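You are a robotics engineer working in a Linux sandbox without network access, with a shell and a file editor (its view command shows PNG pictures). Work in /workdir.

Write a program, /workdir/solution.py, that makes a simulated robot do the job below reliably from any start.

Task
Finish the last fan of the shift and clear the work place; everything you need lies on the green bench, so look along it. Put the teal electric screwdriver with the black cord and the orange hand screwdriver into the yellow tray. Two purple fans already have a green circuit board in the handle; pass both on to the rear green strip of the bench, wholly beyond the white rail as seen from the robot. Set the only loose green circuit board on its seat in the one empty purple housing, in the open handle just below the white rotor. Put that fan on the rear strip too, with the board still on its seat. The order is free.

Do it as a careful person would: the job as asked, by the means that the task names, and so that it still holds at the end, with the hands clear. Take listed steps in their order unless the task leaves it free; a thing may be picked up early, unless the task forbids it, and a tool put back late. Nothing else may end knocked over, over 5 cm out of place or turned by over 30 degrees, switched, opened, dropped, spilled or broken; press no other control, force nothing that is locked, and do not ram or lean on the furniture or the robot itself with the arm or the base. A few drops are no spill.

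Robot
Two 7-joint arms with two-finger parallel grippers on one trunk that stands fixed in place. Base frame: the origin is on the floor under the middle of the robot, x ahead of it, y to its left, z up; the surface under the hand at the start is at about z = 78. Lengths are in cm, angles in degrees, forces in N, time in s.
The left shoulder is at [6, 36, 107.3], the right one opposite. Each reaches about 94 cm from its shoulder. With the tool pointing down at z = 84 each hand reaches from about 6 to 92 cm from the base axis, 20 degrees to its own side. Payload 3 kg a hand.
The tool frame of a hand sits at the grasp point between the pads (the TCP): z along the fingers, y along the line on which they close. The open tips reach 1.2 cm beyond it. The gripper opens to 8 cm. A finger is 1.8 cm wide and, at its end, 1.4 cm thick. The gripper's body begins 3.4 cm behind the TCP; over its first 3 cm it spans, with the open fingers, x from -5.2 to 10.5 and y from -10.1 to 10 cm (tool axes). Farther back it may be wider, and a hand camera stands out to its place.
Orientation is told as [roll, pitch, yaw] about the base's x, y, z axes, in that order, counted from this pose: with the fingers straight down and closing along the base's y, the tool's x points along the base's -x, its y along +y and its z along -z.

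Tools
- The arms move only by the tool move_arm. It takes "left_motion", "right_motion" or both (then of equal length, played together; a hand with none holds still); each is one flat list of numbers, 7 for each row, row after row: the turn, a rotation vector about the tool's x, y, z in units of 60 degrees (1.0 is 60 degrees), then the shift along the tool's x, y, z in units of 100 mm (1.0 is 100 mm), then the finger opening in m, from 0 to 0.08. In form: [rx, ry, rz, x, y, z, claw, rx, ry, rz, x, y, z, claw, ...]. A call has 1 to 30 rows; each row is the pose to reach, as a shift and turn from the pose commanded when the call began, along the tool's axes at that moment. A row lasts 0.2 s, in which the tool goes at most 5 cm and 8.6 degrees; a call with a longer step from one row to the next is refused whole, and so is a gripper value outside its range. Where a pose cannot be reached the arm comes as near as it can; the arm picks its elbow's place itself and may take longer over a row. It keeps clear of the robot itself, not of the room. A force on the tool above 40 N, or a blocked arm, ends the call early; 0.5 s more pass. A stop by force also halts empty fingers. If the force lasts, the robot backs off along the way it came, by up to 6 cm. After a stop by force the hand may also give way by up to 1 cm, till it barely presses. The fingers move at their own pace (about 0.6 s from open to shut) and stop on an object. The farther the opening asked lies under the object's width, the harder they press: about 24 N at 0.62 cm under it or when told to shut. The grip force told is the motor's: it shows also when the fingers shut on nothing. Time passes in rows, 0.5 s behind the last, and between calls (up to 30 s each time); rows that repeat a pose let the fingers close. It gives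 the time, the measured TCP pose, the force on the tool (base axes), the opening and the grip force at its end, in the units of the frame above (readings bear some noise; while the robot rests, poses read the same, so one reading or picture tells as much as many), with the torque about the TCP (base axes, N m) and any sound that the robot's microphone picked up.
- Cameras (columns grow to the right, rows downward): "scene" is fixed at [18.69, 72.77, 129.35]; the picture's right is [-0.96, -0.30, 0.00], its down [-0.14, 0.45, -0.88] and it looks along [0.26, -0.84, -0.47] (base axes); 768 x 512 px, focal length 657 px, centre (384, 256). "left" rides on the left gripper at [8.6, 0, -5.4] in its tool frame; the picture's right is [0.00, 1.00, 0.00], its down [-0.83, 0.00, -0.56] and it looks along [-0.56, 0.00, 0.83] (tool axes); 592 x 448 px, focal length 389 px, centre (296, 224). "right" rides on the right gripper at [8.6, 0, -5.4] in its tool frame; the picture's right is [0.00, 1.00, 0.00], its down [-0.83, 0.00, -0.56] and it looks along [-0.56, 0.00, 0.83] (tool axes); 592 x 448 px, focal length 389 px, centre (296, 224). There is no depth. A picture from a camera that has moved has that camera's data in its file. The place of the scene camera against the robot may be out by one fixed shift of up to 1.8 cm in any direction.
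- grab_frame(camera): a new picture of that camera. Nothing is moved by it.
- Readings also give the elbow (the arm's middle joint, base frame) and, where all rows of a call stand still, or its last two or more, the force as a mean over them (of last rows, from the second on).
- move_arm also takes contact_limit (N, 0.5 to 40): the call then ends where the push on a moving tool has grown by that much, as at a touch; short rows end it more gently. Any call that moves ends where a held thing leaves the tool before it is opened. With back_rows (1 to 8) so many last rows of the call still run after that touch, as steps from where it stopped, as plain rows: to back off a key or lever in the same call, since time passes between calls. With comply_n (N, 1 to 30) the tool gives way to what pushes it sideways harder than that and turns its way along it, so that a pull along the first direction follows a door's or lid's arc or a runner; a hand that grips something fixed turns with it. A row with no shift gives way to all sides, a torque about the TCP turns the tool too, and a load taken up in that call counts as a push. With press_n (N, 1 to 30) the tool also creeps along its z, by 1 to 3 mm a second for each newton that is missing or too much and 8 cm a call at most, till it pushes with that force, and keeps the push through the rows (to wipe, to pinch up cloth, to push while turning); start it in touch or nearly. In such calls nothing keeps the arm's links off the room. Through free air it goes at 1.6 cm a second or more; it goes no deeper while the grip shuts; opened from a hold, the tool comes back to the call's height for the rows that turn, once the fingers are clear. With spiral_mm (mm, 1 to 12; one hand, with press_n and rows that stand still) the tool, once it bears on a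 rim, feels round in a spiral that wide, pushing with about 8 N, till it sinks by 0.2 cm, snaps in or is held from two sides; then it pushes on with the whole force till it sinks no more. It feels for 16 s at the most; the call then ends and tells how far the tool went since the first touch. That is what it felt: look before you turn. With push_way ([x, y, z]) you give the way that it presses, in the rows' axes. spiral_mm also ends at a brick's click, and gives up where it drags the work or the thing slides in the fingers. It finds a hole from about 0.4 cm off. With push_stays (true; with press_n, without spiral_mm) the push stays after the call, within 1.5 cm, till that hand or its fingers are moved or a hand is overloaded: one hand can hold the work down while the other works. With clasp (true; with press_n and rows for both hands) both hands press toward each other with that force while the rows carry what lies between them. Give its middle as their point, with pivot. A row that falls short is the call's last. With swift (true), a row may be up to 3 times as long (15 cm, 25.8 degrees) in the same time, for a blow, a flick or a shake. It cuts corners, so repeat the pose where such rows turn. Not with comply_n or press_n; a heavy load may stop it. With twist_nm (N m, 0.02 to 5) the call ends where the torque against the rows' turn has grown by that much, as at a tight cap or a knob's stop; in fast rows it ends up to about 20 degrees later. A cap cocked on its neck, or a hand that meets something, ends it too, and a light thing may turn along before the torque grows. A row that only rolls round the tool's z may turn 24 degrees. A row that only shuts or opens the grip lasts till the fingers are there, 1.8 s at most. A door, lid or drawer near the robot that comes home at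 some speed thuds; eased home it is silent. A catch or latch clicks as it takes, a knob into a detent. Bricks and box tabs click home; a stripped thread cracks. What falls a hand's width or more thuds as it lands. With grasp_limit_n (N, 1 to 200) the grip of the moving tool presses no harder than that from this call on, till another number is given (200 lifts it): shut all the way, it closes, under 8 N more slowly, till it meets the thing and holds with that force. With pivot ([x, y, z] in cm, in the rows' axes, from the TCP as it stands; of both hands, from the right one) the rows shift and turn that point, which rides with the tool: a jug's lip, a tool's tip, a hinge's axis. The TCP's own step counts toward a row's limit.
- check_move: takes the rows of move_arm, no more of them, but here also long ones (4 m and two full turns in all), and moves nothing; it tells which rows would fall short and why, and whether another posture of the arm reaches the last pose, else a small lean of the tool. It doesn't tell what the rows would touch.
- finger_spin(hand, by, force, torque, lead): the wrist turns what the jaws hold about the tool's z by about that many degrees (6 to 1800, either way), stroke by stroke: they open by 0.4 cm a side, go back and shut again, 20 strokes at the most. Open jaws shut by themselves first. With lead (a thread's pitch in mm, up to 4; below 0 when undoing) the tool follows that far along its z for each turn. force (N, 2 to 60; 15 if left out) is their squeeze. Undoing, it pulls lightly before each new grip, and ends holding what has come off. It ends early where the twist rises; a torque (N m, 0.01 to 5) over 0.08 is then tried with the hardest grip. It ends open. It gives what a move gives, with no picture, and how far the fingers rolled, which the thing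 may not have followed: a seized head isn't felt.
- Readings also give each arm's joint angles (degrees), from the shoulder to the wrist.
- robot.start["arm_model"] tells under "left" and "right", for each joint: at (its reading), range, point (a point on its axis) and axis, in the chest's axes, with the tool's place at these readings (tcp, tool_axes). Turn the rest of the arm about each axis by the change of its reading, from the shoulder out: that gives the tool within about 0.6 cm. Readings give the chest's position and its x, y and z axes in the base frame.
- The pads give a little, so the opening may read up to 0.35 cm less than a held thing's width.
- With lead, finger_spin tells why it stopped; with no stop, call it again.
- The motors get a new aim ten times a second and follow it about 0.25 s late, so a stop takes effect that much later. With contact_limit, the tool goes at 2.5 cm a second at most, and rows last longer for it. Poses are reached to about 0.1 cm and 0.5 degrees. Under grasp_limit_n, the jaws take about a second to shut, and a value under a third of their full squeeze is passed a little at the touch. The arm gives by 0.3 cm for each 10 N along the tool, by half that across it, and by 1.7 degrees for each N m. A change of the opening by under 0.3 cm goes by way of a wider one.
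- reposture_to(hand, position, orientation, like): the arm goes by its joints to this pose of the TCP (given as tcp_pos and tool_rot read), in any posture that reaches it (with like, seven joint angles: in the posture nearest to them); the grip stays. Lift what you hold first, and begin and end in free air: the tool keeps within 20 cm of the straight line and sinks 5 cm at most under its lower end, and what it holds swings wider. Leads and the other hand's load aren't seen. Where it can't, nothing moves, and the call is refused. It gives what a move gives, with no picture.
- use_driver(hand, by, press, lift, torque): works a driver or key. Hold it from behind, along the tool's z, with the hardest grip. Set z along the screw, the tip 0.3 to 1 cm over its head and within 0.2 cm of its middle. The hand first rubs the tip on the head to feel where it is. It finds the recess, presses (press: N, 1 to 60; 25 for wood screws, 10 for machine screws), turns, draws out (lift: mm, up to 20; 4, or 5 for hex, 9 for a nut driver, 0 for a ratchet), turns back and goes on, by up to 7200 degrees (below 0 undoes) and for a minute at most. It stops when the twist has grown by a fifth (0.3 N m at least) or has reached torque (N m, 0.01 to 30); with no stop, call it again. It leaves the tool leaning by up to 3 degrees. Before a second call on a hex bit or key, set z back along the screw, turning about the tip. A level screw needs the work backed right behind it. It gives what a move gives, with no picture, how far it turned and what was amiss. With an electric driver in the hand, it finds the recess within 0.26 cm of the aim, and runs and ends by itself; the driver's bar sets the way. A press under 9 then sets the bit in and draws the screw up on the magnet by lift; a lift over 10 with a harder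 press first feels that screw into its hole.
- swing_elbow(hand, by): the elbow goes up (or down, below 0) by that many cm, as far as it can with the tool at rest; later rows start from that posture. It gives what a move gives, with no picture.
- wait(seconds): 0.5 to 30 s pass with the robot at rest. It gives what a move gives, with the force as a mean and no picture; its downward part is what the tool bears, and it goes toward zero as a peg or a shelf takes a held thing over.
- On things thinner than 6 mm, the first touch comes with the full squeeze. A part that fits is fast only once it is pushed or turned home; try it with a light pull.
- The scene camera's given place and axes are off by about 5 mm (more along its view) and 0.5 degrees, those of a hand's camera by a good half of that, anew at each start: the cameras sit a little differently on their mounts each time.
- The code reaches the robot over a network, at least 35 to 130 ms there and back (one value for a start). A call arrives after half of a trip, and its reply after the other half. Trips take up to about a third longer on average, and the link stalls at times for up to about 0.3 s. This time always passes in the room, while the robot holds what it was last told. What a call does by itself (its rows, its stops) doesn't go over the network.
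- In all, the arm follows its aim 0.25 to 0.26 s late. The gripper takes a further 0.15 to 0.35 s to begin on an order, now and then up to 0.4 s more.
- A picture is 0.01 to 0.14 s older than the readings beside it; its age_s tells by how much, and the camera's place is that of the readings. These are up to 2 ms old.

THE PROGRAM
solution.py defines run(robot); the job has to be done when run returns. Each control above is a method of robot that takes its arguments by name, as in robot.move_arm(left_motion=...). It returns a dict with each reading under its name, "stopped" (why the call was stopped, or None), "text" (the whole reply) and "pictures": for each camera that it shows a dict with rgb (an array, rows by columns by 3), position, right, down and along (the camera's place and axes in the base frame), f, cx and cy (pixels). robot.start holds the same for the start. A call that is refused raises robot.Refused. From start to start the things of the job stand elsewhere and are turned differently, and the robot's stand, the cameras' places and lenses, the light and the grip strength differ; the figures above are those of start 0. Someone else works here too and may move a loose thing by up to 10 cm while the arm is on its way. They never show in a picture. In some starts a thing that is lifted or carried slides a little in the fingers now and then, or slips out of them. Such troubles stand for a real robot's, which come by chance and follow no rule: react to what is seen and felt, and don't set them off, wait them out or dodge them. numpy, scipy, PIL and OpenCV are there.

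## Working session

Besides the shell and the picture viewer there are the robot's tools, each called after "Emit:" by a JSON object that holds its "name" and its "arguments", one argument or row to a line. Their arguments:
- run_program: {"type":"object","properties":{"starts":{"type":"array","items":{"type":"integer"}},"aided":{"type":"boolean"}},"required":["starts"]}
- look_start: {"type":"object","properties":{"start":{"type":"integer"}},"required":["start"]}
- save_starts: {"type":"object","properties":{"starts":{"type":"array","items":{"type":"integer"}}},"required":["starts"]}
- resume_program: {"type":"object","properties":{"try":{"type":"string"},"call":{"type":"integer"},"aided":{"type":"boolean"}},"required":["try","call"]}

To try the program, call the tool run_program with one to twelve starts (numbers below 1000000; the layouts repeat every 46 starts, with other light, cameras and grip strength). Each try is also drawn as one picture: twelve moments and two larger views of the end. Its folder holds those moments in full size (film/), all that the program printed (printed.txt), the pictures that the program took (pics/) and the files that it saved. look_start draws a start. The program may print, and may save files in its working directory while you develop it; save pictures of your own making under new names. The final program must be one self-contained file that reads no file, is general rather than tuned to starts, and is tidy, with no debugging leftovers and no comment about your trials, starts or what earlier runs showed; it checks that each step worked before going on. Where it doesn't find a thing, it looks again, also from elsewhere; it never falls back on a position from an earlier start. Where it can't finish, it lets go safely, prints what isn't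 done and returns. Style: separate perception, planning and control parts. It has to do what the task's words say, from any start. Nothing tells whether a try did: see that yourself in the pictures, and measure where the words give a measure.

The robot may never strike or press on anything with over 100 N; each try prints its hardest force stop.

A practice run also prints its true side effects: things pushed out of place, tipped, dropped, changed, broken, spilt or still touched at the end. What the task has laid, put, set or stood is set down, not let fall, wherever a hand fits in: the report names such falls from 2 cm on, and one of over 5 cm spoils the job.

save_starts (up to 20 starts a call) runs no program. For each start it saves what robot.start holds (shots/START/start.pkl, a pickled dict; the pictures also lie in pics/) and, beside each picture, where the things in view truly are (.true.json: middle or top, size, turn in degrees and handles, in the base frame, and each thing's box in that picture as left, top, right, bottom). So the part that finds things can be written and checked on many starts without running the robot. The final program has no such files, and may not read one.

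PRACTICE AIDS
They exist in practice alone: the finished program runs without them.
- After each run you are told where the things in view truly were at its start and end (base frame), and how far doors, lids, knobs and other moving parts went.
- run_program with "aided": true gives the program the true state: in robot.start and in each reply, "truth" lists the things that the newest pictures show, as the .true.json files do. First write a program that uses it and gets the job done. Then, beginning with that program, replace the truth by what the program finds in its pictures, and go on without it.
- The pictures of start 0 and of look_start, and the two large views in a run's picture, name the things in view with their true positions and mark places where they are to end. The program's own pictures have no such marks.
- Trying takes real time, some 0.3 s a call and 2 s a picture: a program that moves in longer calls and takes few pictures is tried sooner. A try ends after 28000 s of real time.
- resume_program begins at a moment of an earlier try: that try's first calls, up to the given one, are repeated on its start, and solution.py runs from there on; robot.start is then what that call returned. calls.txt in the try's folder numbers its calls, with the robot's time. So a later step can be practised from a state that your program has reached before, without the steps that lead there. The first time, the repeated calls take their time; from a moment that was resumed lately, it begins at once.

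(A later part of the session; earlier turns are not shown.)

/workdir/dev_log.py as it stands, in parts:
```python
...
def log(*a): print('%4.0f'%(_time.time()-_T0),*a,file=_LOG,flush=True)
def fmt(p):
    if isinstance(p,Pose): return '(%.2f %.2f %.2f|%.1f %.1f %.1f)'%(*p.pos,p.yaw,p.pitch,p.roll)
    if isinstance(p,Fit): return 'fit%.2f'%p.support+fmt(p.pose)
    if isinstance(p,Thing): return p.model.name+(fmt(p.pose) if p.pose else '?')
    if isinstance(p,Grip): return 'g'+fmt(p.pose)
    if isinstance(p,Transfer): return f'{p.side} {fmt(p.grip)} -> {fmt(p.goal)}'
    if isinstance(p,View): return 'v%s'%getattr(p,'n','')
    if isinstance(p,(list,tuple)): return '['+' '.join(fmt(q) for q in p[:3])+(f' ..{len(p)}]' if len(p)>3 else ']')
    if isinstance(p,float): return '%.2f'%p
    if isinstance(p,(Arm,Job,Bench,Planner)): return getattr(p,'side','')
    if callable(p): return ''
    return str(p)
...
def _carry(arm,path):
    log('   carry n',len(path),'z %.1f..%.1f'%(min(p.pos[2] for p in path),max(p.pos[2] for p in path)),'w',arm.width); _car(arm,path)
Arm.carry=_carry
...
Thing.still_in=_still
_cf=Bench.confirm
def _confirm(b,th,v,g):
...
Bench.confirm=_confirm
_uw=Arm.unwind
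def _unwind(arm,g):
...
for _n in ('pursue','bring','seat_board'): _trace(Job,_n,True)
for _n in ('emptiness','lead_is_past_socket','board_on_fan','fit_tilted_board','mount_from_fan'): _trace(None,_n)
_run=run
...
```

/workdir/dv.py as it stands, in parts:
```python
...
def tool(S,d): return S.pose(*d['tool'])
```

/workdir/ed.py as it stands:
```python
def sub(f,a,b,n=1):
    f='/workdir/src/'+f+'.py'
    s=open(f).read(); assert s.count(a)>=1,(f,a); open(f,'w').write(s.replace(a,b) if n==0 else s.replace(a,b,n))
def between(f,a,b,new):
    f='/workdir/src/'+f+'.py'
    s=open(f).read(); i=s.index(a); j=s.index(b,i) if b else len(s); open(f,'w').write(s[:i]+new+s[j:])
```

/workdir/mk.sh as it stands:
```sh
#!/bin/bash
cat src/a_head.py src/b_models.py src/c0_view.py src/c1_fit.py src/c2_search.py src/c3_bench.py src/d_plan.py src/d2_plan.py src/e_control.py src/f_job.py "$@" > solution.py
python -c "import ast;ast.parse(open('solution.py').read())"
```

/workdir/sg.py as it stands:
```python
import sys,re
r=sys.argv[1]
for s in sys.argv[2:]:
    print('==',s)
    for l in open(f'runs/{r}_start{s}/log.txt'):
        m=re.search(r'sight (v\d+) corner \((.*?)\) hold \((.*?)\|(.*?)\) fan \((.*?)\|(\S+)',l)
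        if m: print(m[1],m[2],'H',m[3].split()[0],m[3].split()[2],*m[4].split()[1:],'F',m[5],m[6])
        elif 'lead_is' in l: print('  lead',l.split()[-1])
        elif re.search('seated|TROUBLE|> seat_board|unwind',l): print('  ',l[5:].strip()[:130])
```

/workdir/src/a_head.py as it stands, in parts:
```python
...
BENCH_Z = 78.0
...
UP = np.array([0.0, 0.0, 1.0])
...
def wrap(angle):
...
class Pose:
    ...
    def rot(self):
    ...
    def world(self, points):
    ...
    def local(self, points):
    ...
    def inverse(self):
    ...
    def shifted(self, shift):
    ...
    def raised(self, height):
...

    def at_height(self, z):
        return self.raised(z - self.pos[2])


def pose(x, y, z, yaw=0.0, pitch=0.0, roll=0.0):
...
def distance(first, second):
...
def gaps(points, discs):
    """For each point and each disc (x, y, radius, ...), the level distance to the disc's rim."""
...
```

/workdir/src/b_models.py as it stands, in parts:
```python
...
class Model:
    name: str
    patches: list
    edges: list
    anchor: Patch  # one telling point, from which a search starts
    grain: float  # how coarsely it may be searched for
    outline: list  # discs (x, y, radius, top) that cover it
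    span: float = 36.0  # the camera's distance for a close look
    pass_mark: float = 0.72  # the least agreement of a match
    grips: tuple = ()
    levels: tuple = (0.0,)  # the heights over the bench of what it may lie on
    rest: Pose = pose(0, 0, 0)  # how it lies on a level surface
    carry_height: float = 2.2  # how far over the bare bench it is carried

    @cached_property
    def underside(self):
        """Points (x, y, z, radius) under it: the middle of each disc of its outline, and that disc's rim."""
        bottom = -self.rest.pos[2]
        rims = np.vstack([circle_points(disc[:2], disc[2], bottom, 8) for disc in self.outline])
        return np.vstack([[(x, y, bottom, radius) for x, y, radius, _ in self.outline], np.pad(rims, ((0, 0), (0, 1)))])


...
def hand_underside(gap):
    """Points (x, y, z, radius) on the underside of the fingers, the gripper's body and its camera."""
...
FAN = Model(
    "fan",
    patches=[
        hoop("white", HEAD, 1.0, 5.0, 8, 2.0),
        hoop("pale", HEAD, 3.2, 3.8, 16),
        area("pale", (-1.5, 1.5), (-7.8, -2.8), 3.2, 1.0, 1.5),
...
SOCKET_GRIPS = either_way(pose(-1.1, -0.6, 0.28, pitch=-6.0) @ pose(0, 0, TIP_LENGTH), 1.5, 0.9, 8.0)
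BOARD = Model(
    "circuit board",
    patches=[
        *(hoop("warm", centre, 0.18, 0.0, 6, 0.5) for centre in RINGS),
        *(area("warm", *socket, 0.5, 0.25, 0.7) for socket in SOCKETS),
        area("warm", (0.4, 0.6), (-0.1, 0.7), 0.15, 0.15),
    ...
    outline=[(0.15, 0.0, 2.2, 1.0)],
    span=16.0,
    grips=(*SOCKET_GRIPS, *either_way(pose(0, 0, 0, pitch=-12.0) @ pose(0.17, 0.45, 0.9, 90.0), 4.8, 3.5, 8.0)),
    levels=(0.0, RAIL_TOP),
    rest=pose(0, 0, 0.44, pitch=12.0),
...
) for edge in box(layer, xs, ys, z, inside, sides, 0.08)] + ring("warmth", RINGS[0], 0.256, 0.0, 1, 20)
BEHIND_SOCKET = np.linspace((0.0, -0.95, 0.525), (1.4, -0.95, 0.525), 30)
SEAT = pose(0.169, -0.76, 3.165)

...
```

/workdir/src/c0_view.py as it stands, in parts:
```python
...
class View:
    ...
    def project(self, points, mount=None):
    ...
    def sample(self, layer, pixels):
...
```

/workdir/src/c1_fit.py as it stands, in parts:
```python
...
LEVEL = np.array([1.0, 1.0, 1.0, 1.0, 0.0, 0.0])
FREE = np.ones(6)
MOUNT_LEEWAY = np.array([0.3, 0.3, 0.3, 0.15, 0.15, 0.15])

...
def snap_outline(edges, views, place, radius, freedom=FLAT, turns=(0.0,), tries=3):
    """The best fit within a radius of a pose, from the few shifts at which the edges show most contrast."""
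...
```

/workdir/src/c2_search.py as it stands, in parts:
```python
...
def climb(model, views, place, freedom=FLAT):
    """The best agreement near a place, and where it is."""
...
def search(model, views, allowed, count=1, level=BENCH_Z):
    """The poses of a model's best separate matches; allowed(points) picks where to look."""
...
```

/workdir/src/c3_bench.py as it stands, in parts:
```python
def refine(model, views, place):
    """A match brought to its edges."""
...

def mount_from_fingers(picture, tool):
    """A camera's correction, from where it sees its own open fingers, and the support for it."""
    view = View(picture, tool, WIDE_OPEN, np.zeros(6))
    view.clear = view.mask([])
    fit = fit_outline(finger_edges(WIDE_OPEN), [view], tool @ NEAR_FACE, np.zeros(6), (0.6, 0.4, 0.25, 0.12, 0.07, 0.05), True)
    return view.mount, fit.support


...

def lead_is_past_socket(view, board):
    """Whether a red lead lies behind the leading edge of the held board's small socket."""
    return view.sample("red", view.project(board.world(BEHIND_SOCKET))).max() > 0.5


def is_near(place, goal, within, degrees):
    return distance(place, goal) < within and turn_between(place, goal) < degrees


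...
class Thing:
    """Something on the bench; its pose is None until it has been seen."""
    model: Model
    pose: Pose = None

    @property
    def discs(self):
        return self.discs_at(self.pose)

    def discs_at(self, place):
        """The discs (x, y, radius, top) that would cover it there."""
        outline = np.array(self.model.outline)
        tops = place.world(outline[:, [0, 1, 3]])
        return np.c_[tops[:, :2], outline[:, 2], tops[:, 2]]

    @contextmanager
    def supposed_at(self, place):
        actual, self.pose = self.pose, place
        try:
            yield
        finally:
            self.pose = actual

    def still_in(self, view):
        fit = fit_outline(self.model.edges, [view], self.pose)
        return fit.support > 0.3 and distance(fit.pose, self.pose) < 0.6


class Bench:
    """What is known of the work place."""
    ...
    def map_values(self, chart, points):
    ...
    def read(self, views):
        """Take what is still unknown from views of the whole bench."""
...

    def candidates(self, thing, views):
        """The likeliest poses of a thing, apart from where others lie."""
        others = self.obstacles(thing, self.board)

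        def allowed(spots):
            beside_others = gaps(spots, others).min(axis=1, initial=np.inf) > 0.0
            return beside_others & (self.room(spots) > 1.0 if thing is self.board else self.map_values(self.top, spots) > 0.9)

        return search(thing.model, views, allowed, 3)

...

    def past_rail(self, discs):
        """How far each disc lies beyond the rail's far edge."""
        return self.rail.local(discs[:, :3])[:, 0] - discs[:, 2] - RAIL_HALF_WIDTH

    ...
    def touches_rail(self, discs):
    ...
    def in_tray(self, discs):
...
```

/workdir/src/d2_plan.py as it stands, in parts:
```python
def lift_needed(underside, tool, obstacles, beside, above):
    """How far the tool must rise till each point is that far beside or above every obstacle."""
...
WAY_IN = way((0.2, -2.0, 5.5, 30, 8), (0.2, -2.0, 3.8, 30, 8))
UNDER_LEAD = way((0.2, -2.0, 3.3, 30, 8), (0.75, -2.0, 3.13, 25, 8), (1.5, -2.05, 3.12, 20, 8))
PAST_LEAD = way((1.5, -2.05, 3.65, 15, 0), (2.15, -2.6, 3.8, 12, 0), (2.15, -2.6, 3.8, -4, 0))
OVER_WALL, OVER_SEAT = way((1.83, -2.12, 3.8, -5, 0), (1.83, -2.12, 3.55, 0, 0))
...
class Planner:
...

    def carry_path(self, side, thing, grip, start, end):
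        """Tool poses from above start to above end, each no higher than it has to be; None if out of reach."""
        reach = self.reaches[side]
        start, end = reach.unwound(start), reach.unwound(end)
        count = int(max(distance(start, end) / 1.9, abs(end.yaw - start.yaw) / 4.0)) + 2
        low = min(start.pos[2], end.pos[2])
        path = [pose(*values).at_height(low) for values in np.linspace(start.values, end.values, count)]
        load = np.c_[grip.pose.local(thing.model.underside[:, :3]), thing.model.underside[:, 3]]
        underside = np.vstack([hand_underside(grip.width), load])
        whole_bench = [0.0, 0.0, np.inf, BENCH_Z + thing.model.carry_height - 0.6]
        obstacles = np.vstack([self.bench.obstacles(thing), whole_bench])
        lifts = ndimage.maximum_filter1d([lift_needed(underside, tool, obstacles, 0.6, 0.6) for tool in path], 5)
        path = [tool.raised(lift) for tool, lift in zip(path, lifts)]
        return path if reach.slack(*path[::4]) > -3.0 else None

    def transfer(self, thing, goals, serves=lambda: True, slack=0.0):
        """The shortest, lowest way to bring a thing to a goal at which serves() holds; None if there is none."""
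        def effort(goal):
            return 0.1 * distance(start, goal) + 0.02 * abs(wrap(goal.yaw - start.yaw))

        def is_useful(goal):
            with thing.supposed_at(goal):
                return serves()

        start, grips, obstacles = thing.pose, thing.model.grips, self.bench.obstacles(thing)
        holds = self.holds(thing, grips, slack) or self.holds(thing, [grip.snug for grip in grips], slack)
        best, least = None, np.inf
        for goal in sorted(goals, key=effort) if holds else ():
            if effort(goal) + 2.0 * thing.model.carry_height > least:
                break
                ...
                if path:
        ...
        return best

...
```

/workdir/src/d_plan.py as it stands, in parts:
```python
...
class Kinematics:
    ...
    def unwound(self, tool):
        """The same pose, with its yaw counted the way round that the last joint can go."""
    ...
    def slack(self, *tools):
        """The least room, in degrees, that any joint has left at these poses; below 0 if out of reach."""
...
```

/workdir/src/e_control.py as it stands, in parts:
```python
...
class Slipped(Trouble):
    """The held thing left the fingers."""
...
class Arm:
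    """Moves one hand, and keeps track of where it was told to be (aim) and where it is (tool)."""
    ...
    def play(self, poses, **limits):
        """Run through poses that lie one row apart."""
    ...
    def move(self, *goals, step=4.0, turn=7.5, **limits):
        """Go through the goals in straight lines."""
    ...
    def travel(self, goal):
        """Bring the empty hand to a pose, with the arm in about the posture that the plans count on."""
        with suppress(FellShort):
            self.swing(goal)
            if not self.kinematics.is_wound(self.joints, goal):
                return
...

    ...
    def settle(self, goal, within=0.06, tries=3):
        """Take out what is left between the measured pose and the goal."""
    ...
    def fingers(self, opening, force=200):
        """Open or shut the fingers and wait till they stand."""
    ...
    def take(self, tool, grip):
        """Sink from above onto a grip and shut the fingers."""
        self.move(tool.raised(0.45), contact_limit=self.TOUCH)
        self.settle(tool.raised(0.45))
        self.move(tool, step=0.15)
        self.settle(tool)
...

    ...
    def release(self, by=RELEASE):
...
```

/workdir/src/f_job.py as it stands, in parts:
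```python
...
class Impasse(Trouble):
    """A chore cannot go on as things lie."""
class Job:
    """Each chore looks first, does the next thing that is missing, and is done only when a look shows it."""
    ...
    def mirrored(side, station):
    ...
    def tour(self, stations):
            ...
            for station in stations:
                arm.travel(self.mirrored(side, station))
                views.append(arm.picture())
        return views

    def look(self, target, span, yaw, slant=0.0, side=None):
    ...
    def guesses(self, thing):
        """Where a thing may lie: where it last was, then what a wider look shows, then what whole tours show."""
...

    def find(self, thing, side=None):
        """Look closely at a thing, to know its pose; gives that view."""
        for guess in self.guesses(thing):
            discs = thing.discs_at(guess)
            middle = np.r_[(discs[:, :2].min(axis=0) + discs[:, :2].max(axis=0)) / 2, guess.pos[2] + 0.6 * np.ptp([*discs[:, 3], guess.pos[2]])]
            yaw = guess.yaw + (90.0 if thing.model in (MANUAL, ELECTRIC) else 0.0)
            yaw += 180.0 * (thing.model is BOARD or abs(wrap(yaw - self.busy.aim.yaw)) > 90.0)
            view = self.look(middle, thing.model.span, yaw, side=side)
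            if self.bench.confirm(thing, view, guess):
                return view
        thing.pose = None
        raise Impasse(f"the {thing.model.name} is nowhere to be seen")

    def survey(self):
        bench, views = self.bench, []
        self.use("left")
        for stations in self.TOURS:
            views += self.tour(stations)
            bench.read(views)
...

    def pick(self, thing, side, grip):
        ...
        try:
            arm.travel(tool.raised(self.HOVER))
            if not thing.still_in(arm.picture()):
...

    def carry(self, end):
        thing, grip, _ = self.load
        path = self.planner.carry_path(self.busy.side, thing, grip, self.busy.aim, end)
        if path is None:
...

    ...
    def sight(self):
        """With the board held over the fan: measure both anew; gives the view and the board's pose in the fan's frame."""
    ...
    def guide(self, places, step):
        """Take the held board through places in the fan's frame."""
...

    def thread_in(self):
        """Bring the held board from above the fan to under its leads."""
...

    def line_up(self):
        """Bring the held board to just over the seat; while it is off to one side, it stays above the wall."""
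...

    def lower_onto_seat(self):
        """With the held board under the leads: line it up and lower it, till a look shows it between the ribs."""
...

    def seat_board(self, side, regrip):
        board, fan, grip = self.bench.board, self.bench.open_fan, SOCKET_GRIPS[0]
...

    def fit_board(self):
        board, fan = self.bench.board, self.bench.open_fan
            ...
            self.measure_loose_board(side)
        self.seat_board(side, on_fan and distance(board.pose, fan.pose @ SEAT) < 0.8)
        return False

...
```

View /workdir/v/a.png

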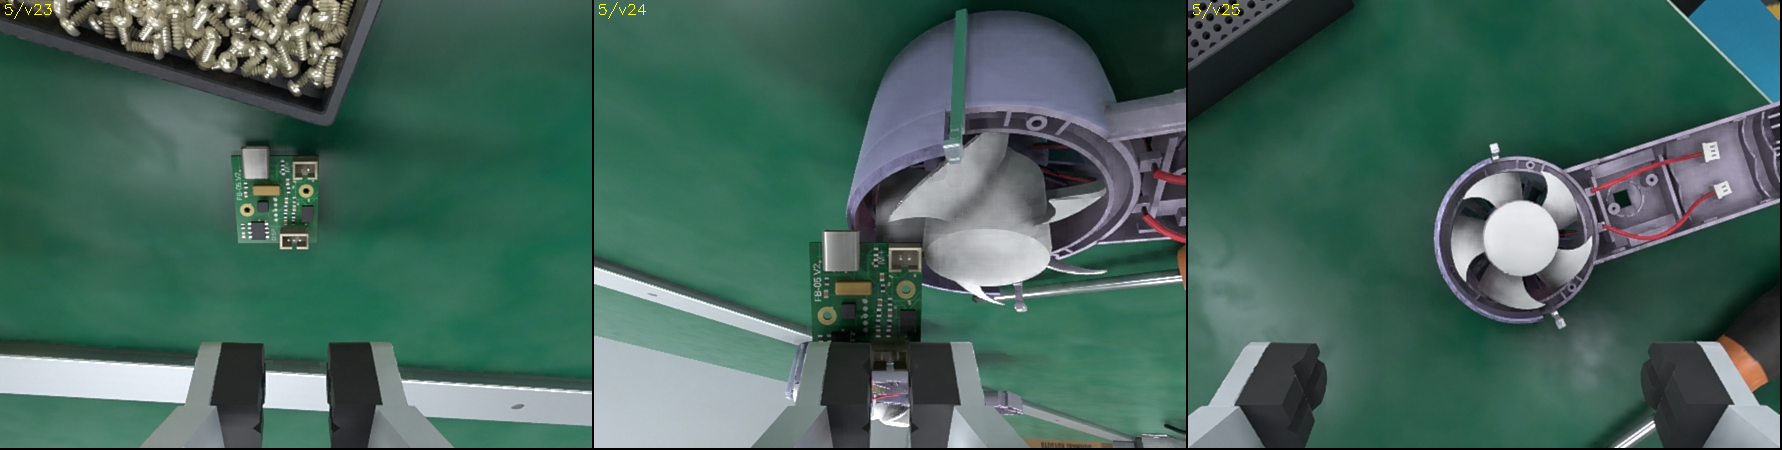

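```bash
cd /workdir && python - <<'E'
from ed import *
# --- leaning things
sub('c1_fit',"FREE = np.ones(6)\n","ROUND = np.array([1.0, 1.0, 1.0, 1.0, 1.0, 0.0])\nFREE = np.ones(6)\n")
sub('c3_bench',"def mount_from_fingers",'''def fit_leaning(model, views, place):
    """The full pose of a thing that may lie on the edge of another, from views of several sides."""
    freedom = FREE if model is FAN else ROUND
    _, place = max((climb(model, views, place.raised(lift).values, freedom) for lift in (0.0, 1.5)), key=lambda match: match[0])
    return snap_outline(model.edges, views, place, 0.5, freedom)


def mount_from_fingers''')
between('c3_bench',"    def candidates","    def past_rail",'''    def matches(self, thing, views, allowed, count):
        """The likeliest poses of a thing on the bench or, for a screwdriver, on top of something."""
        return (search(thing.model, views, allowed, count)
                or (search(thing.model, views, allowed, count, BENCH_Z + 2.0) if thing in self.drivers else []))

    def candidates(self, thing, views):
        """The likeliest poses of a thing, apart from where others lie."""
        others = self.obstacles(thing, self.board, self.tray if thing in self.drivers else None)

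        def allowed(spots):
            beside_others = gaps(spots, others).min(axis=1, initial=np.inf) > 0.0
            return beside_others & (self.room(spots) > 1.0 if thing is self.board else self.map_values(self.top, spots) > 0.9)

        return self.matches(thing, views, allowed, 3)

    def fit_near(self, thing, view, guess):
        """A thing's fit in a close look, or None if it does not lie about where it was guessed to."""
        anchor = guess.world(thing.model.anchor.points)[0, :2]
        places = self.matches(thing, [view], lambda spots: np.linalg.norm(spots - anchor, axis=1) < 3.0, 1)
        return refine(thing.model, [view], places[0]) if places else None

    def may_lean(self, thing, fit):
        """Whether a thing may lie partly on something else."""
        if thing in self.drivers:
            discs = thing.discs_at(fit.pose)
            return (fit.pose.pos[2] > BENCH_Z + 1.0 or self.touches_rail(discs)
                    or (gaps(discs, self.obstacles(thing)) - discs[:, 2:3]).min(initial=np.inf) < -0.8)
        return thing in self.fans and fit.support < 0.8

''')
between('f_job',"    def find(","    def survey",'''    def find(self, thing, side=None):
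        """Look closely at a thing, to know its pose; gives that view."""
        model = thing.model
        for guess in self.guesses(thing):
            yaw = guess.yaw + (90.0 if thing in self.bench.drivers else 0.0)
            yaw += 180.0 * (model is BOARD or abs(wrap(yaw - self.busy.aim.yaw)) > 90.0)
            view = self.look(thing.middle_at(guess), model.span, yaw, side=side)
            fit = self.bench.fit_near(thing, view, guess)
            if fit and self.bench.may_lean(thing, fit):
                slanted = [self.look(thing.middle_at(fit.pose), model.span, yaw + turn, 25.0) for turn in (0.0, 180.0)]
                fit = fit_leaning(model, [view, *slanted], fit.pose)
            if fit and fit.support > model.least_support:
                thing.pose = fit.pose
                return view
        thing.pose = None
        raise Impasse(f"the {model.name} is nowhere to be seen")

''')
sub('c3_bench',"    @contextmanager\n",'''    def middle_at(self, place):
        discs = self.discs_at(place)
        low, high = discs.min(axis=0), discs.max(axis=0)
        return np.r_[(low[:2] + high[:2]) / 2, 0.4 * place.pos[2] + 0.6 * high[3]]

    @contextmanager
''')
sub('b_models',"    grips: tuple = ()\n","    least_support: float = 0.25  # the least share of its edges that a close look has to bear out\n    grips: tuple = ()\n")
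sub('b_models',"    span=16.0,\n","    span=16.0,\n    least_support=0.55,\n")
# approach along the tool
sub('e_control','''        self.move(tool.raised(0.45), contact_limit=self.TOUCH)
        self.settle(tool.raised(0.45))
''','''        self.move(tool.backed(0.45), contact_limit=self.TOUCH)
        self.settle(tool.backed(0.45))
''')
sub('a_head',"    def at_height(self, z):",'''    def backed(self, length):
        """Shifted along its own z."""
        return self.shifted(self.rot[:, 2] * length)

    def at_height(self, z):''')
sub('f_job',"arm.travel(tool.raised(self.HOVER))","arm.travel(tool.backed(self.HOVER))")
sub('f_job','''                arm.travel(self.mirrored(side, station))
''','''                with suppress(FellShort):
                    arm.travel(self.mirrored(side, station))
''')
# detours
between('d2_plan',"    def carry_path","    def transfer",'''    def carry_path(self, side, thing, grip, start, end, bow=0.0):
        """Tool poses from above start to above end, bowed to one side, each no higher than it has to be; None if out of reach."""
        reach = self.reaches[side]
        start, end = reach.unwound(start), reach.unwound(end)
        count = int(max(np.hypot(distance(start, end), np.pi * bow) / 1.9, abs(end.yaw - start.yaw) / 4.0)) + 2
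        low, aside = min(start.pos[2], end.pos[2]), np.cross(UP, end.pos - start.pos)
        bows = np.outer(np.sin(np.linspace(0.0, np.pi, count)), aside * bow / max(np.linalg.norm(aside), 1e-6))
        path = [pose(*values).shifted(shift).at_height(low) for values, shift in zip(np.linspace(start.values, end.values, count), bows)]
        load = np.c_[grip.pose.local(thing.model.underside[:, :3]), thing.model.underside[:, 3]]
        underside = np.vstack([hand_underside(grip.width), load])
        whole_bench = [0.0, 0.0, np.inf, BENCH_Z + thing.model.carry_height - 0.6]
        obstacles = np.vstack([self.bench.obstacles(thing), whole_bench])
        lifts = ndimage.maximum_filter1d([lift_needed(underside, tool, obstacles, 0.6, 0.6) for tool in path], 5)
        path = [tool.raised(lift) for tool, lift in zip(path, lifts)]
        return path if reach.slack(*path[::4]) > (3.0 if bow else -3.0) else None

    def safest_path(self, side, thing, grip, start, end):
        """The carry path that passes over other things least, and stays well on the bench; None if out of reach."""
        def risk(path):
            centres = np.array([(tool @ grip.pose.inverse()).pos for tool in path])
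            room = self.bench.room(centres)
            near_edge = np.sum(room < min(room[0], room[-1], 8.0) - 1.0)
            lifted = np.sum(centres[:, 2] > BENCH_Z + thing.model.rest.pos[2] + thing.model.carry_height + 0.7)
            return 0.15 * len(path) + lifted + 2.0 * near_edge

        paths = [self.carry_path(side, thing, grip, start, end, bow) for bow in (0.0, -6.0, 6.0, -12.0, 12.0, -19.0, 19.0)]
        return min(filter(None, paths), key=risk, default=None)

''')
sub('f_job',"self.planner.carry_path(self.busy.side","self.planner.safest_path(self.busy.side")
# regrip
sub('b_models',"BEHIND_SOCKET = np.linspace((0.0, -0.95, 0.525), (1.4, -0.95, 0.525), 30)\n",
"# Lines on the board that the motor's lead crosses when the board is under it, and when it is past the small socket too.\nUNDER_MOTOR_LEAD = np.linspace((0.0, 0.6, 0.4), (1.7, 0.6, 0.4), 30)\nBEHIND_SOCKET = np.linspace((0.0, -0.95, 0.525), (1.4, -0.95, 0.525), 30)\n")
between('c3_bench',"def lead_is_past_socket","def is_near",'''def lead_crosses(view, points):
    return view.sample("red", view.project(points)).max() > 0.5


''')
between('f_job',"    def thread_in","    def line_up",'''    def dive(self):
        """Bring the held board from above the fan to under the motor's lead."""
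        for place in WAY_IN:
            self.guide([place], 0.4)
            self.sight()
        self.load = None
        for lift in (0.0, -0.06, 0.06):
            self.guide([place.raised(lift) for place in UNDER_LEAD], 0.25)
            view, board = self.sight()
            if lead_crosses(view, (self.bench.open_fan.pose @ board).world(BEHIND_SOCKET)):
                return

''')
between('f_job',"    def seat_board","    def fit_board",'''    def seat_board(self, side, under_lead):
        board, fan, grip = self.bench.board, self.bench.open_fan, SOCKET_GRIPS[0]
        arm, self.hold = self.pick(board, side, grip), grip.pose
        arm.move(arm.aim.raised(0.3 if under_lead else 1.0), step=0.3)
        arm.fingers(0.0, 2.0 * grip.force)
        if under_lead:
            self.load = None
            self.sight()
        else:
            self.carry(fan.pose @ replace(WAY_IN[0], pitch=0.0, roll=0.0) @ self.hold)
            self.dive()
        self.guide([*PAST_LEAD, OVER_WALL], 0.25)
        self.lower_onto_seat()
        arm.release(0.4)

''')
sub('f_job',"self.seat_board(side, on_fan and distance(board.pose, fan.pose @ SEAT) < 0.8)",
"self.seat_board(side, distance(board.pose, fan.pose @ SEAT) < 1.0 and lead_crosses(view, board.pose.world(UNDER_MOTOR_LEAD)))")
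s=open('dev_log.py').read()
s=s.replace("'lead_is_past_socket'","'lead_crosses','fit_leaning'")
i=s.index("_cf=Bench.confirm"); j=s.index("_uw=Arm.unwind")
s=s[:i]+'''_cf=Bench.fit_near
def _confirm(b,th,v,g):
    r=_cf(b,th,v,g); log('   confirm',fmt(v),th.model.name,fmt(r),'moved %.1f'%(distance(g,r.pose) if r else -1)); return r
Bench.fit_near=_confirm
'''+s[j:]
s=s.replace("    if callable(p): return ''","    if isinstance(p,Model): return p.name\n    if isinstance(p,np.ndarray): return ''\n    if callable(p): return ''")
s=s.replace("max(p.pos[2] for p in path)),'w'","max(p.pos[2] for p in path)),'mid',path[len(path)//2].pos.round().tolist(),'w'")
open('dev_log.py','w').write(s)
s=open('sg.py').read().replace("'lead_is'","'lead_cr'"); open('sg.py','w').write(s)
E
cat t35.py; cat > dev_drop.py <<'E'

_rng=np.random.default_rng()
_DROPS={}
_jc=Job.carry
def _dropping(job,end):
    thing,grip,_=job.load; arm=job.busy
    k=_DROPS[thing]=_DROPS.get(thing,0)+1
    path=job.planner.safest_path(arm.side,thing,grip,arm.aim,end)
    if k>_NDROP.get(thing.model.name,0) or path is None: return _jc(job,end)
    ok=[]
    for i,t in enumerate(path):
        d=thing.discs_at(t@grip.pose.inverse())
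        if thing.model is FAN: hit=job.bench.touches_rail(np.c_[d[:1,:2],[2.0],[0]]) and i>0
        elif thing.model is BOARD: hit=i>1
        else: hit=(gaps(d,job.bench.obstacles(thing))-d[:,2:3]).min()<-1 and not job.bench.in_tray(d)
        if hit: ok.append(i)
    if not ok: _DROPS[thing]-=1; return _jc(job,end)
    i=max(int(_rng.choice(ok)),1)
    arm.carry([arm.aim.at_height(max(path[0].pos[2],arm.aim.pos[2])),*path[1:i+1]])
    log('   DROP',thing.model.name,fmt(arm.tool@grip.pose.inverse()))
    arm.held_width=0.0; arm.opening=min(8.0,arm.width+1.5)
    try: arm.play([arm.aim]*4)
    except Trouble: pass
    raise Slipped('forced')
Job.carry=_dropping
_NDROP={'fan':1,'hand screwdriver':2,'electric screwdriver':2}
_ch=Job.chores
Job.chores=lambda job:{k:v for k,v in _ch(job).items() if not k.startswith(('board','last'))}
Job.ROUNDS=1
E
./mk.sh dev_log.py dev_drop.py
```

```text
# planner on true layouts
from dv import *
import json,time,sys
S=build(*ALL); pose=S.pose
def layout(s):
    T={}
    for f in glob.glob(f'shots/{s}/**/*.true.json',recursive=True):
        j=json.load(open(f)); L=j if isinstance(j,list) else j.get('things') or j.get('truth') or list(j.values())[0]
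        for o in L: T[o['name']]=o
    P=lambda n,z=78,t=0: pose(*T[n]['centre'][:2],z,T[n]['yaw']+t)
    B=S.Bench(); dx,dy=np.array(T['right finished fan housing']['centre'][:2])-[63,18.7]
    B.rail=pose(67.8+dx,0,78); B.tray.pose=P('yellow tray'); B.screw_box.pose=pose(43.2+dx,-14.9+dy,78,82)
    B.board.pose=P('circuit board')@S.BOARD.rest; B.drivers[0].pose=P('hand screwdriver'); B.drivers[1].pose=P('electric screwdriver',78,90)
    for f,n,z in zip(B.fans,('left finished','right finished','current'),(78.8,78.8,78)): f.pose=P(n+' fan housing',z)
    B.open_fan=B.fans[2]
    C=B.CELLS; g=(C[...,0]>25.5+dx)&(C[...,0]<97+dx)&(C[...,1]<58+dy)&(C[...,1]>-58+dy)&(np.abs(B.tray.pose.local(C)[...,:2])>[9,14]).any(-1)
    B.free_space=S.ndimage.distance_transform_edt(g); B.top=g*1.0
    st=ld(f'shots/{s}/start.pkl')
    return B,S.Planner({k:S.Kinematics(st,k) for k in ('right','left')},B)
def show(P,th,t):
    if not t: return ' NONE'
    path=P.carry_path(t.side,th,t.grip,th.pose@t.grip.pose,t.goal@t.grip.pose); h=max(p.pos[2] for p in path)-78-t.grip.pose.pos[2]
    th.pose=t.goal; return f" {t.side[0]}({t.goal.pos[0]:.0f},{t.goal.pos[1]:.0f},{t.goal.yaw:.0f})h{h:.1f}t{abs(path[-1].yaw-path[0].yaw):.0f}"
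if __name__=='__main__':
  for s in map(int,sys.argv[1:] or range(20)):
    B,P=layout(s); out=f'{s:2d}'; t0=time.time()
    def fan(f):
        o=' | f'
        for k in range(3):
            if B.past_rail(f.discs).min()>1.3: break
            t=P.delivery(f,P.rear_spots(f)); o+=show(P,f,t)
            if not t: break
        return o
    out+=fan(B.fans[0])+fan(B.fans[1])+' | b'
    for k in range(3):
        sides=P.seating_sides()
        if sides: out+=' '+''.join(x[0] for x in sides); break
        th,t=P.seating_aid(); out+=' '+th.model.name[0]+':'+show(P,th,t)
    B.board.pose=None
    out+=fan(B.fans[2])
    for d in B.drivers:
        out+=' | '+d.model.name[0]
        for k in range(3):
            if B.in_tray(d.discs): break
            t=P.delivery(d,P.tray_spots(d)); out+=show(P,d,t)
            if t is None: break
    print(out,f'{time.time()-t0:.0f}s',flush=True)
```

```bash
cd /workdir && python - <<'E'
s=open('t35.py').read()
s=s.replace("    th.pose=t.goal; return f\"","    t0=time.time(); q=P.safest_path(t.side,th,t.grip,th.pose@t.grip.pose,t.goal@t.grip.pose); dt=time.time()-t0; up=lambda p:sum(x.pos[2]-78-t.grip.pose.pos[2]>3 for x in p)\n    extra=f'[{len(path)}/{up(path)}>{len(q)}/{up(q)} {dt:.1f}s]' if len(q)!=len(path) else ''\n    th.pose=t.goal; return extra+f\"")
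open('t35.py','w').write(s)
E
python t35.py 0 2 3 6 9 11 12 15
```

```text
 0 | f l(82,28,-90)h2.2t6 | f l(82,16,-90)h2.2t3 | b l | f r(79,-8,30)h2.2t26 | h r(48,-34,14)h4.6t90 | e l(30,-8,97)h2.2t0 r(49,-42,25)h4.6t73 5s
 2 | f l(87,28,-90)h2.2t6 | f l(87,16,-90)h2.2t3 | b l | f l(82,46,180)h2.2t48 | h r(49,-44,95)h4.6t6 | e l(35,-11,97)h2.2t0 r(56,-44,106)h4.6t9 16s
 3 | f l(82,28,-90)h2.2t6 | f l(82,16,-90)h2.2t3 | b f: r(35,1,-61)h2.2t30 rl | f r(81,0,-60)h2.2t1 | h[32/23>45/13 0.4s] r(57,-38,-84)h4.6t0 | e l(30,-8,97)h2.2t0 r(50,-42,107)h4.6t10 5s
 6 | f l(82,28,-90)h2.2t6 | f l(82,16,-90)h2.2t3 | b f: r(38,4,-170)h2.2t0 r | f l(77,2,180)h2.2t10 | h l(41,30,-88)h2.2t0[38/19>40/18 0.4s] r(48,-34,14)h4.6t102 | e l(30,-8,97)h2.2t0 r(49,-42,25)h4.6t72 5s
 9 | f l(87,38,-90)h2.2t6 | f l(87,26,-90)h2.2t3 | b r | f l(86,12,-120)h2.2t10 | h[33/22>46/12 0.4s] r(60,-32,-82)h4.6t82 | e r(53,-36,109)h4.6t12 3s
11 | f l(77,42,-90)h2.2t6 | f l(77,30,-90)h2.2t3 | b f: r(45,30,-89)h2.2t0 r | f l(77,18,-90)h2.2t1 | h[35/23>47/19 0.4s] r(40,-26,104)h4.6t76 | e l(47,-25,115)h4.6t18 3s
12 | f l(77,32,-90)h2.2t6 | f l(77,20,-90)h2.2t3 | b f: r(33,8,-88)h2.2t0 r | f r(77,8,-90)h2.2t2 | h r(32,20,128)h2.2t0[30/23>42/12 0.4s] l(43,-32,12)h4.6t116 | e l(25,-3,97)h2.2t0 r(43,-39,23)h4.6t74 5s
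15 | f l(77,32,-90)h2.2t6 | f l(77,20,-90)h2.2t3 | b r | f r(77,4,-90)h2.2t9 | h[36/24>41/17 0.4s] r(48,-40,-166)h4.6t64 | e l(44,-34,25)h4.6t72 3s
```

Emit:
{"name": "run_program", "arguments": {
  "starts": [0,2,7,11],
  "aided": true
}}

```text
start 0: the program ran to its end; ended at 428 s after 191 calls; force stops 0; side effects: hand screwdriver was let fall 4 cm into its place; picture: runs/033_start0/film.png
truly, at the start (base frame, cm): electric screwdriver middle [29.7, -26.0, 79.9], turned 7.0 degrees; yellow tray middle [50.8, -39.7, 80.0], turned -91.0 degrees; hand screwdriver middle [47.1, 21.3, 79.5], turned -76.0 degrees; right finished fan housing middle [63.0, 18.7, 81.3], turned -93.0 degrees; rear bench strip top [84.0, 1.0, 78.0], turned -90.0 degrees; left finished fan housing middle [63.0, 28.0, 81.3], turned -96.0 degrees; circuit board middle [56.3, -17.8, 78.4], turned -155.0 degrees; current fan board seat top [37.2, -0.2, 80.8], turned 56.0 degrees; current fan housing middle [36.5, -0.1, 80.5], turned 56.0 degrees; display lead middle [61.3, 18.0, 82.4]; motor lead middle [62.2, 20.5, 82.6]; wide display plug middle [58.3, 18.7, 81.6], turned 57.0 degrees; fitted circuit board middle [62.3, 18.5, 82.1], turned -93.0 degrees; narrow motor plug middle [60.6, 21.5, 81.5], turned -93.0 degrees; display lead middle [62.0, 26.2, 82.6]; wide display plug middle [60.3, 25.6, 81.5], turned -96.0 degrees
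truly, at the end (base frame, cm): electric screwdriver middle [47.9, -33.0, 83.5], turned -51.0 degrees; yellow tray middle [50.8, -39.7, 80.0], turned -91.0 degrees; hand screwdriver middle [52.6, -31.6, 79.8], turned 1.0 degrees; right finished fan housing middle [81.2, 16.1, 80.5], turned -90.0 degrees; left finished fan housing middle [81.3, 27.9, 80.5], turned -91.0 degrees; circuit board middle [56.3, -17.8, 78.4], turned -155.0 degrees; current fan board seat top [37.2, -0.1, 80.8], turned 59.0 degrees; current fan housing middle [36.5, 0.0, 80.5], turned 59.0 degrees; screwdriver plug middle [57.6, -71.0, 86.5], turned -90.0 degrees; screwdriver cord middle [34.2, -57.5, 78.0]; direction switch middle [48.0, -36.7, 83.0], slid to 0.0 (shut 0.0, open 1.4); start lever middle [48.5, -29.4, 83.9], turned to -0.0 degrees (shut 0.0, open 8.0); torque ring middle [55.7, -27.2, 84.2], turned to 45.0 degrees (shut 0.0, open 180.0)
truly, parts that move: voltage knob turns from 0 (shut) to 240 (open) degrees: 0 at the start, 0 to 0 on the way, 0 at the end; tester switch turns from 0 (shut) to 24 (open) degrees: -0 at the start, -0 to -0 on the way, -0 at the end; current fan rotor turns from 0 (shut) to 360 (open) degrees: -0 at the start, -0 to -0 on the way, -0 at the end; left finished fan rotor turns from 0 (shut) to 360 (open) degrees: -0 at the start, -0 to -0 on the way, -0 at the end; right finished fan rotor turns from 0 (shut) to 360 (open) degrees: -0 at the start, -0 to -0 on the way, -0 at the end; start lever turns from 0 (shut) to 8 (open) degrees: -0 at the start, -0 to -0 on the way, -0 at the end; direction switch slides from 0 (shut) to 14 (open) mm: 0 at the start, 0 to 0.2 on the way, 0 at the end; screwdriver bit turns from 0 (shut) to 360 (open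) degrees: -0 at the start, -0.1 to -0 on the way, -0.1 at the end
first finished fan onto the rear strip: forced
second finished fan onto the rear strip: forced
hand screwdriver into the tray: forced
electric screwdriver into the tray: forced
electric screwdriver into the tray: forced
electric screwdriver into the tray: no hand has a way to move the electric screwdriver
Not done: electric screwdriver into the tray

start 2: the program ran to its end; ended at 580 s after 296 calls; force stops 0; side effects: electric screwdriver was let fall 5 cm into its place; hand screwdriver was let fall 3 cm into its place; picture: runs/033_start2/film.png
truly, at the start (base frame, cm): electric screwdriver middle [34.8, -25.9, 79.9], turned 7.0 degrees; yellow tray middle [54.6, -41.8, 80.0], turned -10.0 degrees; hand screwdriver middle [55.1, 30.9, 79.5], turned 89.0 degrees; right finished fan housing middle [68.0, 18.7, 81.3], turned -93.0 degrees; rear bench strip top [89.0, 1.0, 78.0], turned -90.0 degrees; left finished fan housing middle [68.0, 28.0, 81.3], turned -96.0 degrees; circuit board middle [60.7, -1.1, 78.4], turned -145.0 degrees; current fan board seat top [47.3, 3.2, 80.8], turned 132.0 degrees; current fan housing middle [47.0, 2.5, 80.5], turned 132.0 degrees; screw middle [46.5, -17.0, 80.1], turned -32.0 degrees; screw middle [46.6, -16.4, 80.1], turned -70.0 degrees; screw middle [46.7, -15.8, 80.1], turned -48.0 degrees; screw middle [46.8, -15.2, 80.1], turned -28.0 degrees; screw middle [47.0, -14.6, 80.1], turned -29.0 degrees; screw middle [46.3, -14.5, 80.1], turned -57.0 degrees; screw middle [47.1, -14.0, 80.1], turned -23.0 degrees
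truly, at the end (base frame, cm): electric screwdriver middle [56.7, -44.2, 80.7], turned 10.0 degrees; yellow tray middle [54.7, -41.9, 80.1], turned -9.0 degrees; hand screwdriver middle [50.3, -27.2, 82.4], turned 92.0 degrees; right finished fan housing middle [86.5, 16.0, 80.5], turned -90.0 degrees; rear bench strip top [89.0, 1.0, 78.0], turned -90.0 degrees; left finished fan housing middle [86.4, 27.9, 80.5], turned -90.0 degrees; circuit board middle [60.7, -1.1, 78.4], turned -145.0 degrees; current fan board seat top [47.3, 3.2, 80.8], turned 132.0 degrees; current fan housing middle [47.0, 2.5, 80.5], turned 132.0 degrees; screwdriver cord middle [44.5, -65.4, 79.5]; screwdriver plug middle [62.6, -71.0, 86.5], turned -90.0 degrees; start lever middle [53.9, -42.0, 80.5], turned to -0.0 degrees (shut 0.0, open 8.0); direction switch middle [60.0, -46.0, 81.0], slid to 0.02 (shut 0.0, open 1.4); torque ring middle [55.4, -34.6, 79.8], turned to 45.0 degrees (shut 0.0, open 180.0); screwdriver bit middle [54.9, -31.7, 79.5], turned to 0.3 degrees (shut 0.0, open 360.0)
truly, parts that move: voltage knob turns from 0 (shut) to 240 (open) degrees: 0 at the start, 0 to 0 on the way, 0 at the end; tester switch turns from 0 (shut) to 24 (open) degrees: -0 at the start, -0 to -0 on the way, -0 at the end; current fan rotor turns from 0 (shut) to 360 (open) degrees: 0 at the start, 0 to 0 on the way, 0 at the end; screwdriver bit turns from 0 (shut) to 360 (open) degrees: -0 at the start, -0 to 0.3 on the way, 0.3 at the end; direction switch slides from 0 (shut) to 14 (open) mm: 0 at the start, 0 to 1.4 on the way, 0.2 at the end; start lever turns from 0 (shut) to 8 (open) degrees: -0 at the start, -0 to -0 on the way, -0 at the end; torque ring turns from 0 (shut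) to 180 (open) degrees: 45 at the start, 45 to 45.2 on the way, 45 at the end; right finished fan rotor turns from 0 (shut) to 360 (open) degrees: -0 at the start, -0.2 to -0 on the way, -0.2 at the end
first finished fan onto the rear strip: forced
second finished fan onto the rear strip: forced
hand screwdriver into the tray: forced
hand screwdriver into the tray: forced
hand screwdriver into the tray: no hand has a way to move the hand screwdriver
electric screwdriver into the tray: forced
electric screwdriver into the tray: forced
electric screwdriver into the tray: the electric screwdriver is no longer where it was
electric screwdriver into the tray: the electric screwdriver is no longer where it was
electric screwdriver into the tray: the electric screwdriver is no longer where it was
Not done: hand screwdriver into the tray; electric screwdriver into the tray

start 7: the program ran to its end; ended at 485 s after 258 calls; force stops 0; side effects: electric screwdriver was let fall 3 cm into its place; hand screwdriver was let fall 5 cm into its place; picture: runs/033_start7/film.png
truly, at the start (base frame, cm): electric screwdriver middle [34.7, -21.0, 79.9], turned 7.0 degrees; yellow tray middle [55.8, -34.7, 80.0], turned -91.0 degrees; hand screwdriver middle [51.9, 35.0, 79.5], turned 96.0 degrees; right finished fan housing middle [68.0, 23.7, 81.3], turned -93.0 degrees; rear bench strip top [89.0, 6.0, 78.0], turned -90.0 degrees; left finished fan housing middle [68.0, 33.0, 81.3], turned -96.0 degrees; circuit board middle [61.9, -12.7, 78.4], turned 79.0 degrees; current fan board seat top [47.0, 11.4, 80.8], turned -124.0 degrees; current fan housing middle [47.8, 11.3, 80.5], turned -124.0 degrees; wide display plug middle [63.3,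 23.7, 81.6], turned 57.0 degrees; display lead middle [66.3, 23.0, 82.4]; motor lead middle [67.2, 25.5, 82.6]; narrow motor plug middle [65.6, 26.5, 81.5], turned -93.0 degrees; fitted circuit board middle [67.3, 23.5, 82.1], turned -93.0 degrees; display lead middle [67.0, 31.2, 82.6]; narrow motor plug middle [63.4, 33.6, 81.6], turned 4.0 degrees
truly, at the end (base frame, cm): electric screwdriver middle [50.5, -32.8, 82.5], turned -54.0 degrees; yellow tray middle [55.8, -34.7, 80.0], turned -91.0 degrees; hand screwdriver middle [57.1, -27.7, 79.7], turned 4.0 degrees; right finished fan housing middle [86.4, 21.9, 80.5], turned -90.0 degrees; rear bench strip top [89.0, 6.0, 78.0], turned -90.0 degrees; left finished fan housing middle [86.1, 33.9, 80.5], turned -90.0 degrees; circuit board middle [61.9, -12.7, 78.4], turned 79.0 degrees; current fan board seat top [47.0, 11.4, 80.8], turned -124.0 degrees; current fan housing middle [47.8, 11.3, 80.5], turned -124.0 degrees; voltage knob middle [45.8, 69.7, 84.9], turned to 0.0 degrees (shut 0.0, open 240.0); screwdriver cord middle [42.1, -59.4, 78.9]; screwdriver plug middle [62.6, -66.0, 86.5], turned -90.0 degrees; motor tester middle [45.5, 75.5, 81.0], turned -90.0 degrees; direction switch middle [49.5, -35.4, 80.0], slid to 0.0 (shut 0.0, open 1.4); start lever middle [52.0, -30.3, 84.6], turned to -0.0 degrees (shut 0.0, open 8.0); tester cord middle [59.3, 80.3, 79.0]
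truly, parts that move: voltage knob turns from 0 (shut) to 240 (open) degrees: 0 at the start, 0 to 0 on the way, 0 at the end; tester switch turns from 0 (shut) to 24 (open) degrees: -0 at the start, -0 to -0 on the way, -0 at the end; current fan rotor turns from 0 (shut) to 360 (open) degrees: -0 at the start, -0 to -0 on the way, -0 at the end; right finished fan rotor turns from 0 (shut) to 360 (open) degrees: -0 at the start, -0 to 0.1 on the way, 0.1 at the end; direction switch slides from 0 (shut) to 14 (open) mm: 0 at the start, 0 to 0 on the way, 0 at the end; torque ring turns from 0 (shut) to 180 (open) degrees: 45 at the start, 45 to 48.5 on the way, 48.5 at the end; start lever turns from 0 (shut) to 8 (open) degrees: -0 at the start, -0 to -0 on the way, -0 at the end; screwdriver bit turns from 0 (shut) to 360 (open) degrees: -0 at the start, -2.5 to -0 on the way, -2.5 at the end
first finished fan onto the rear strip: forced
second finished fan onto the rear strip: forced
hand screwdriver into the tray: forced
hand screwdriver into the tray: the hand screwdriver is no longer where it was
hand screwdriver into the tray: forced
electric screwdriver into the tray: forced
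electric screwdriver into the tray: forced
electric screwdriver into the tray: no hand has a way to move the electric screwdriver
Not done: electric screwdriver into the tray

start 11: the program ran to its end; ended at 432 s after 196 calls; force stops 0; side effects: hand screwdriver was dropped, not set down; electric screwdriver was let fall 5 cm into its place; hand screwdriver was let fall 5 cm into its place; picture: runs/033_start11/film.png
truly, at the start (base frame, cm): electric screwdriver middle [24.8, -10.9, 79.9], turned 7.0 degrees; yellow tray middle [44.8, -23.0, 80.0], turned 179.0 degrees; hand screwdriver middle [35.1, 34.9, 79.5], turned 28.0 degrees; right finished fan housing middle [58.0, 33.7, 81.3], turned -93.0 degrees; rear bench strip top [79.0, 16.0, 78.0], turned -90.0 degrees; left finished fan housing middle [58.0, 43.0, 81.3], turned -96.0 degrees; circuit board middle [41.8, 22.4, 78.4], turned -97.0 degrees; current fan board seat top [32.1, 14.7, 80.8], turned -89.0 degrees; current fan housing middle [32.8, 15.0, 80.5], turned -89.0 degrees; narrow motor plug middle [53.4, 43.6, 81.6], turned 4.0 degrees; motor lead middle [56.5, 43.7, 82.4]; display lead middle [57.0, 41.2, 82.6]; fitted circuit board middle [57.3, 42.8, 82.1], turned -96.0 degrees; wide display plug middle [55.3, 40.6, 81.5], turned -96.0 degrees; screw tray middle [38.2, 0.1, 79.5], turned -100.0 degrees; current fan rotor middle [37.6, 15.1, 82.0], turned to 0.0 degrees (shut 0.0, open 360.0)
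truly, at the end (base frame, cm): electric screwdriver middle [31.0, -23.9, 79.9], turned 14.0 degrees; yellow tray middle [45.3, -23.0, 80.0], turned 180.0 degrees; hand screwdriver middle [46.6, 25.4, 79.7], turned 41.0 degrees; right finished fan housing middle [76.9, 31.8, 80.5], turned -90.0 degrees; rear bench strip top [79.0, 16.0, 78.0], turned -90.0 degrees; left finished fan housing middle [76.9, 43.9, 80.5], turned -91.0 degrees; current fan board seat top [32.1, 14.7, 80.8], turned -89.0 degrees; current fan housing middle [32.8, 15.0, 80.5], turned -89.0 degrees; screwdriver plug middle [52.6, -56.0, 86.5], turned -90.0 degrees; screwdriver cord middle [34.7, -53.5, 78.6]; voltage knob middle [35.8, 79.7, 84.9], turned to 0.0 degrees (shut 0.0, open 240.0); tester switch middle [29.7, 79.7, 83.9], turned to -0.0 degrees (shut 0.0, open 24.0); motor tester middle [35.5, 85.5, 81.0], turned -90.0 degrees
truly, parts that move: current fan rotor turns from 0 (shut) to 360 (open) degrees: 0 at the start, 0 to 0 on the way, -0 at the end; right finished fan rotor turns from 0 (shut) to 360 (open) degrees: -0 at the start, -0 to 0.6 on the way, 0.6 at the end; left finished fan rotor turns from 0 (shut) to 360 (open) degrees: -0 at the start, -0 to 0.8 on the way, 0.8 at the end; voltage knob turns from 0 (shut) to 240 (open) degrees: 0 at the start, 0 to 0 on the way, 0 at the end; tester switch turns from 0 (shut) to 24 (open) degrees: -0 at the start, -0 to -0 on the way, -0 at the end; direction switch slides from 0 (shut) to 14 (open) mm: 0 at the start, 0 to 3.4 on the way, -0 at the end; screwdriver bit turns from 0 (shut) to 360 (open) degrees: -0 at the start, -384.9 to -0 on the way, -384.9 at the end; torque ring turns from 0 (shut) to 180 (open) degrees: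 45 at the start, 45 to 45.2 on the way, 45.2 at the end
first finished fan onto the rear strip: forced
first finished fan onto the rear strip: the held thing met something on its way down
second finished fan onto the rear strip: forced
hand screwdriver into the tray: forced
hand screwdriver into the tray: no hand has a way to move the hand screwdriver
electric screwdriver into the tray: forced
electric screwdriver into the tray: no hand has a way to move the electric screwdriver
Not done: hand screwdriver into the tray; electric screwdriver into the tray
```

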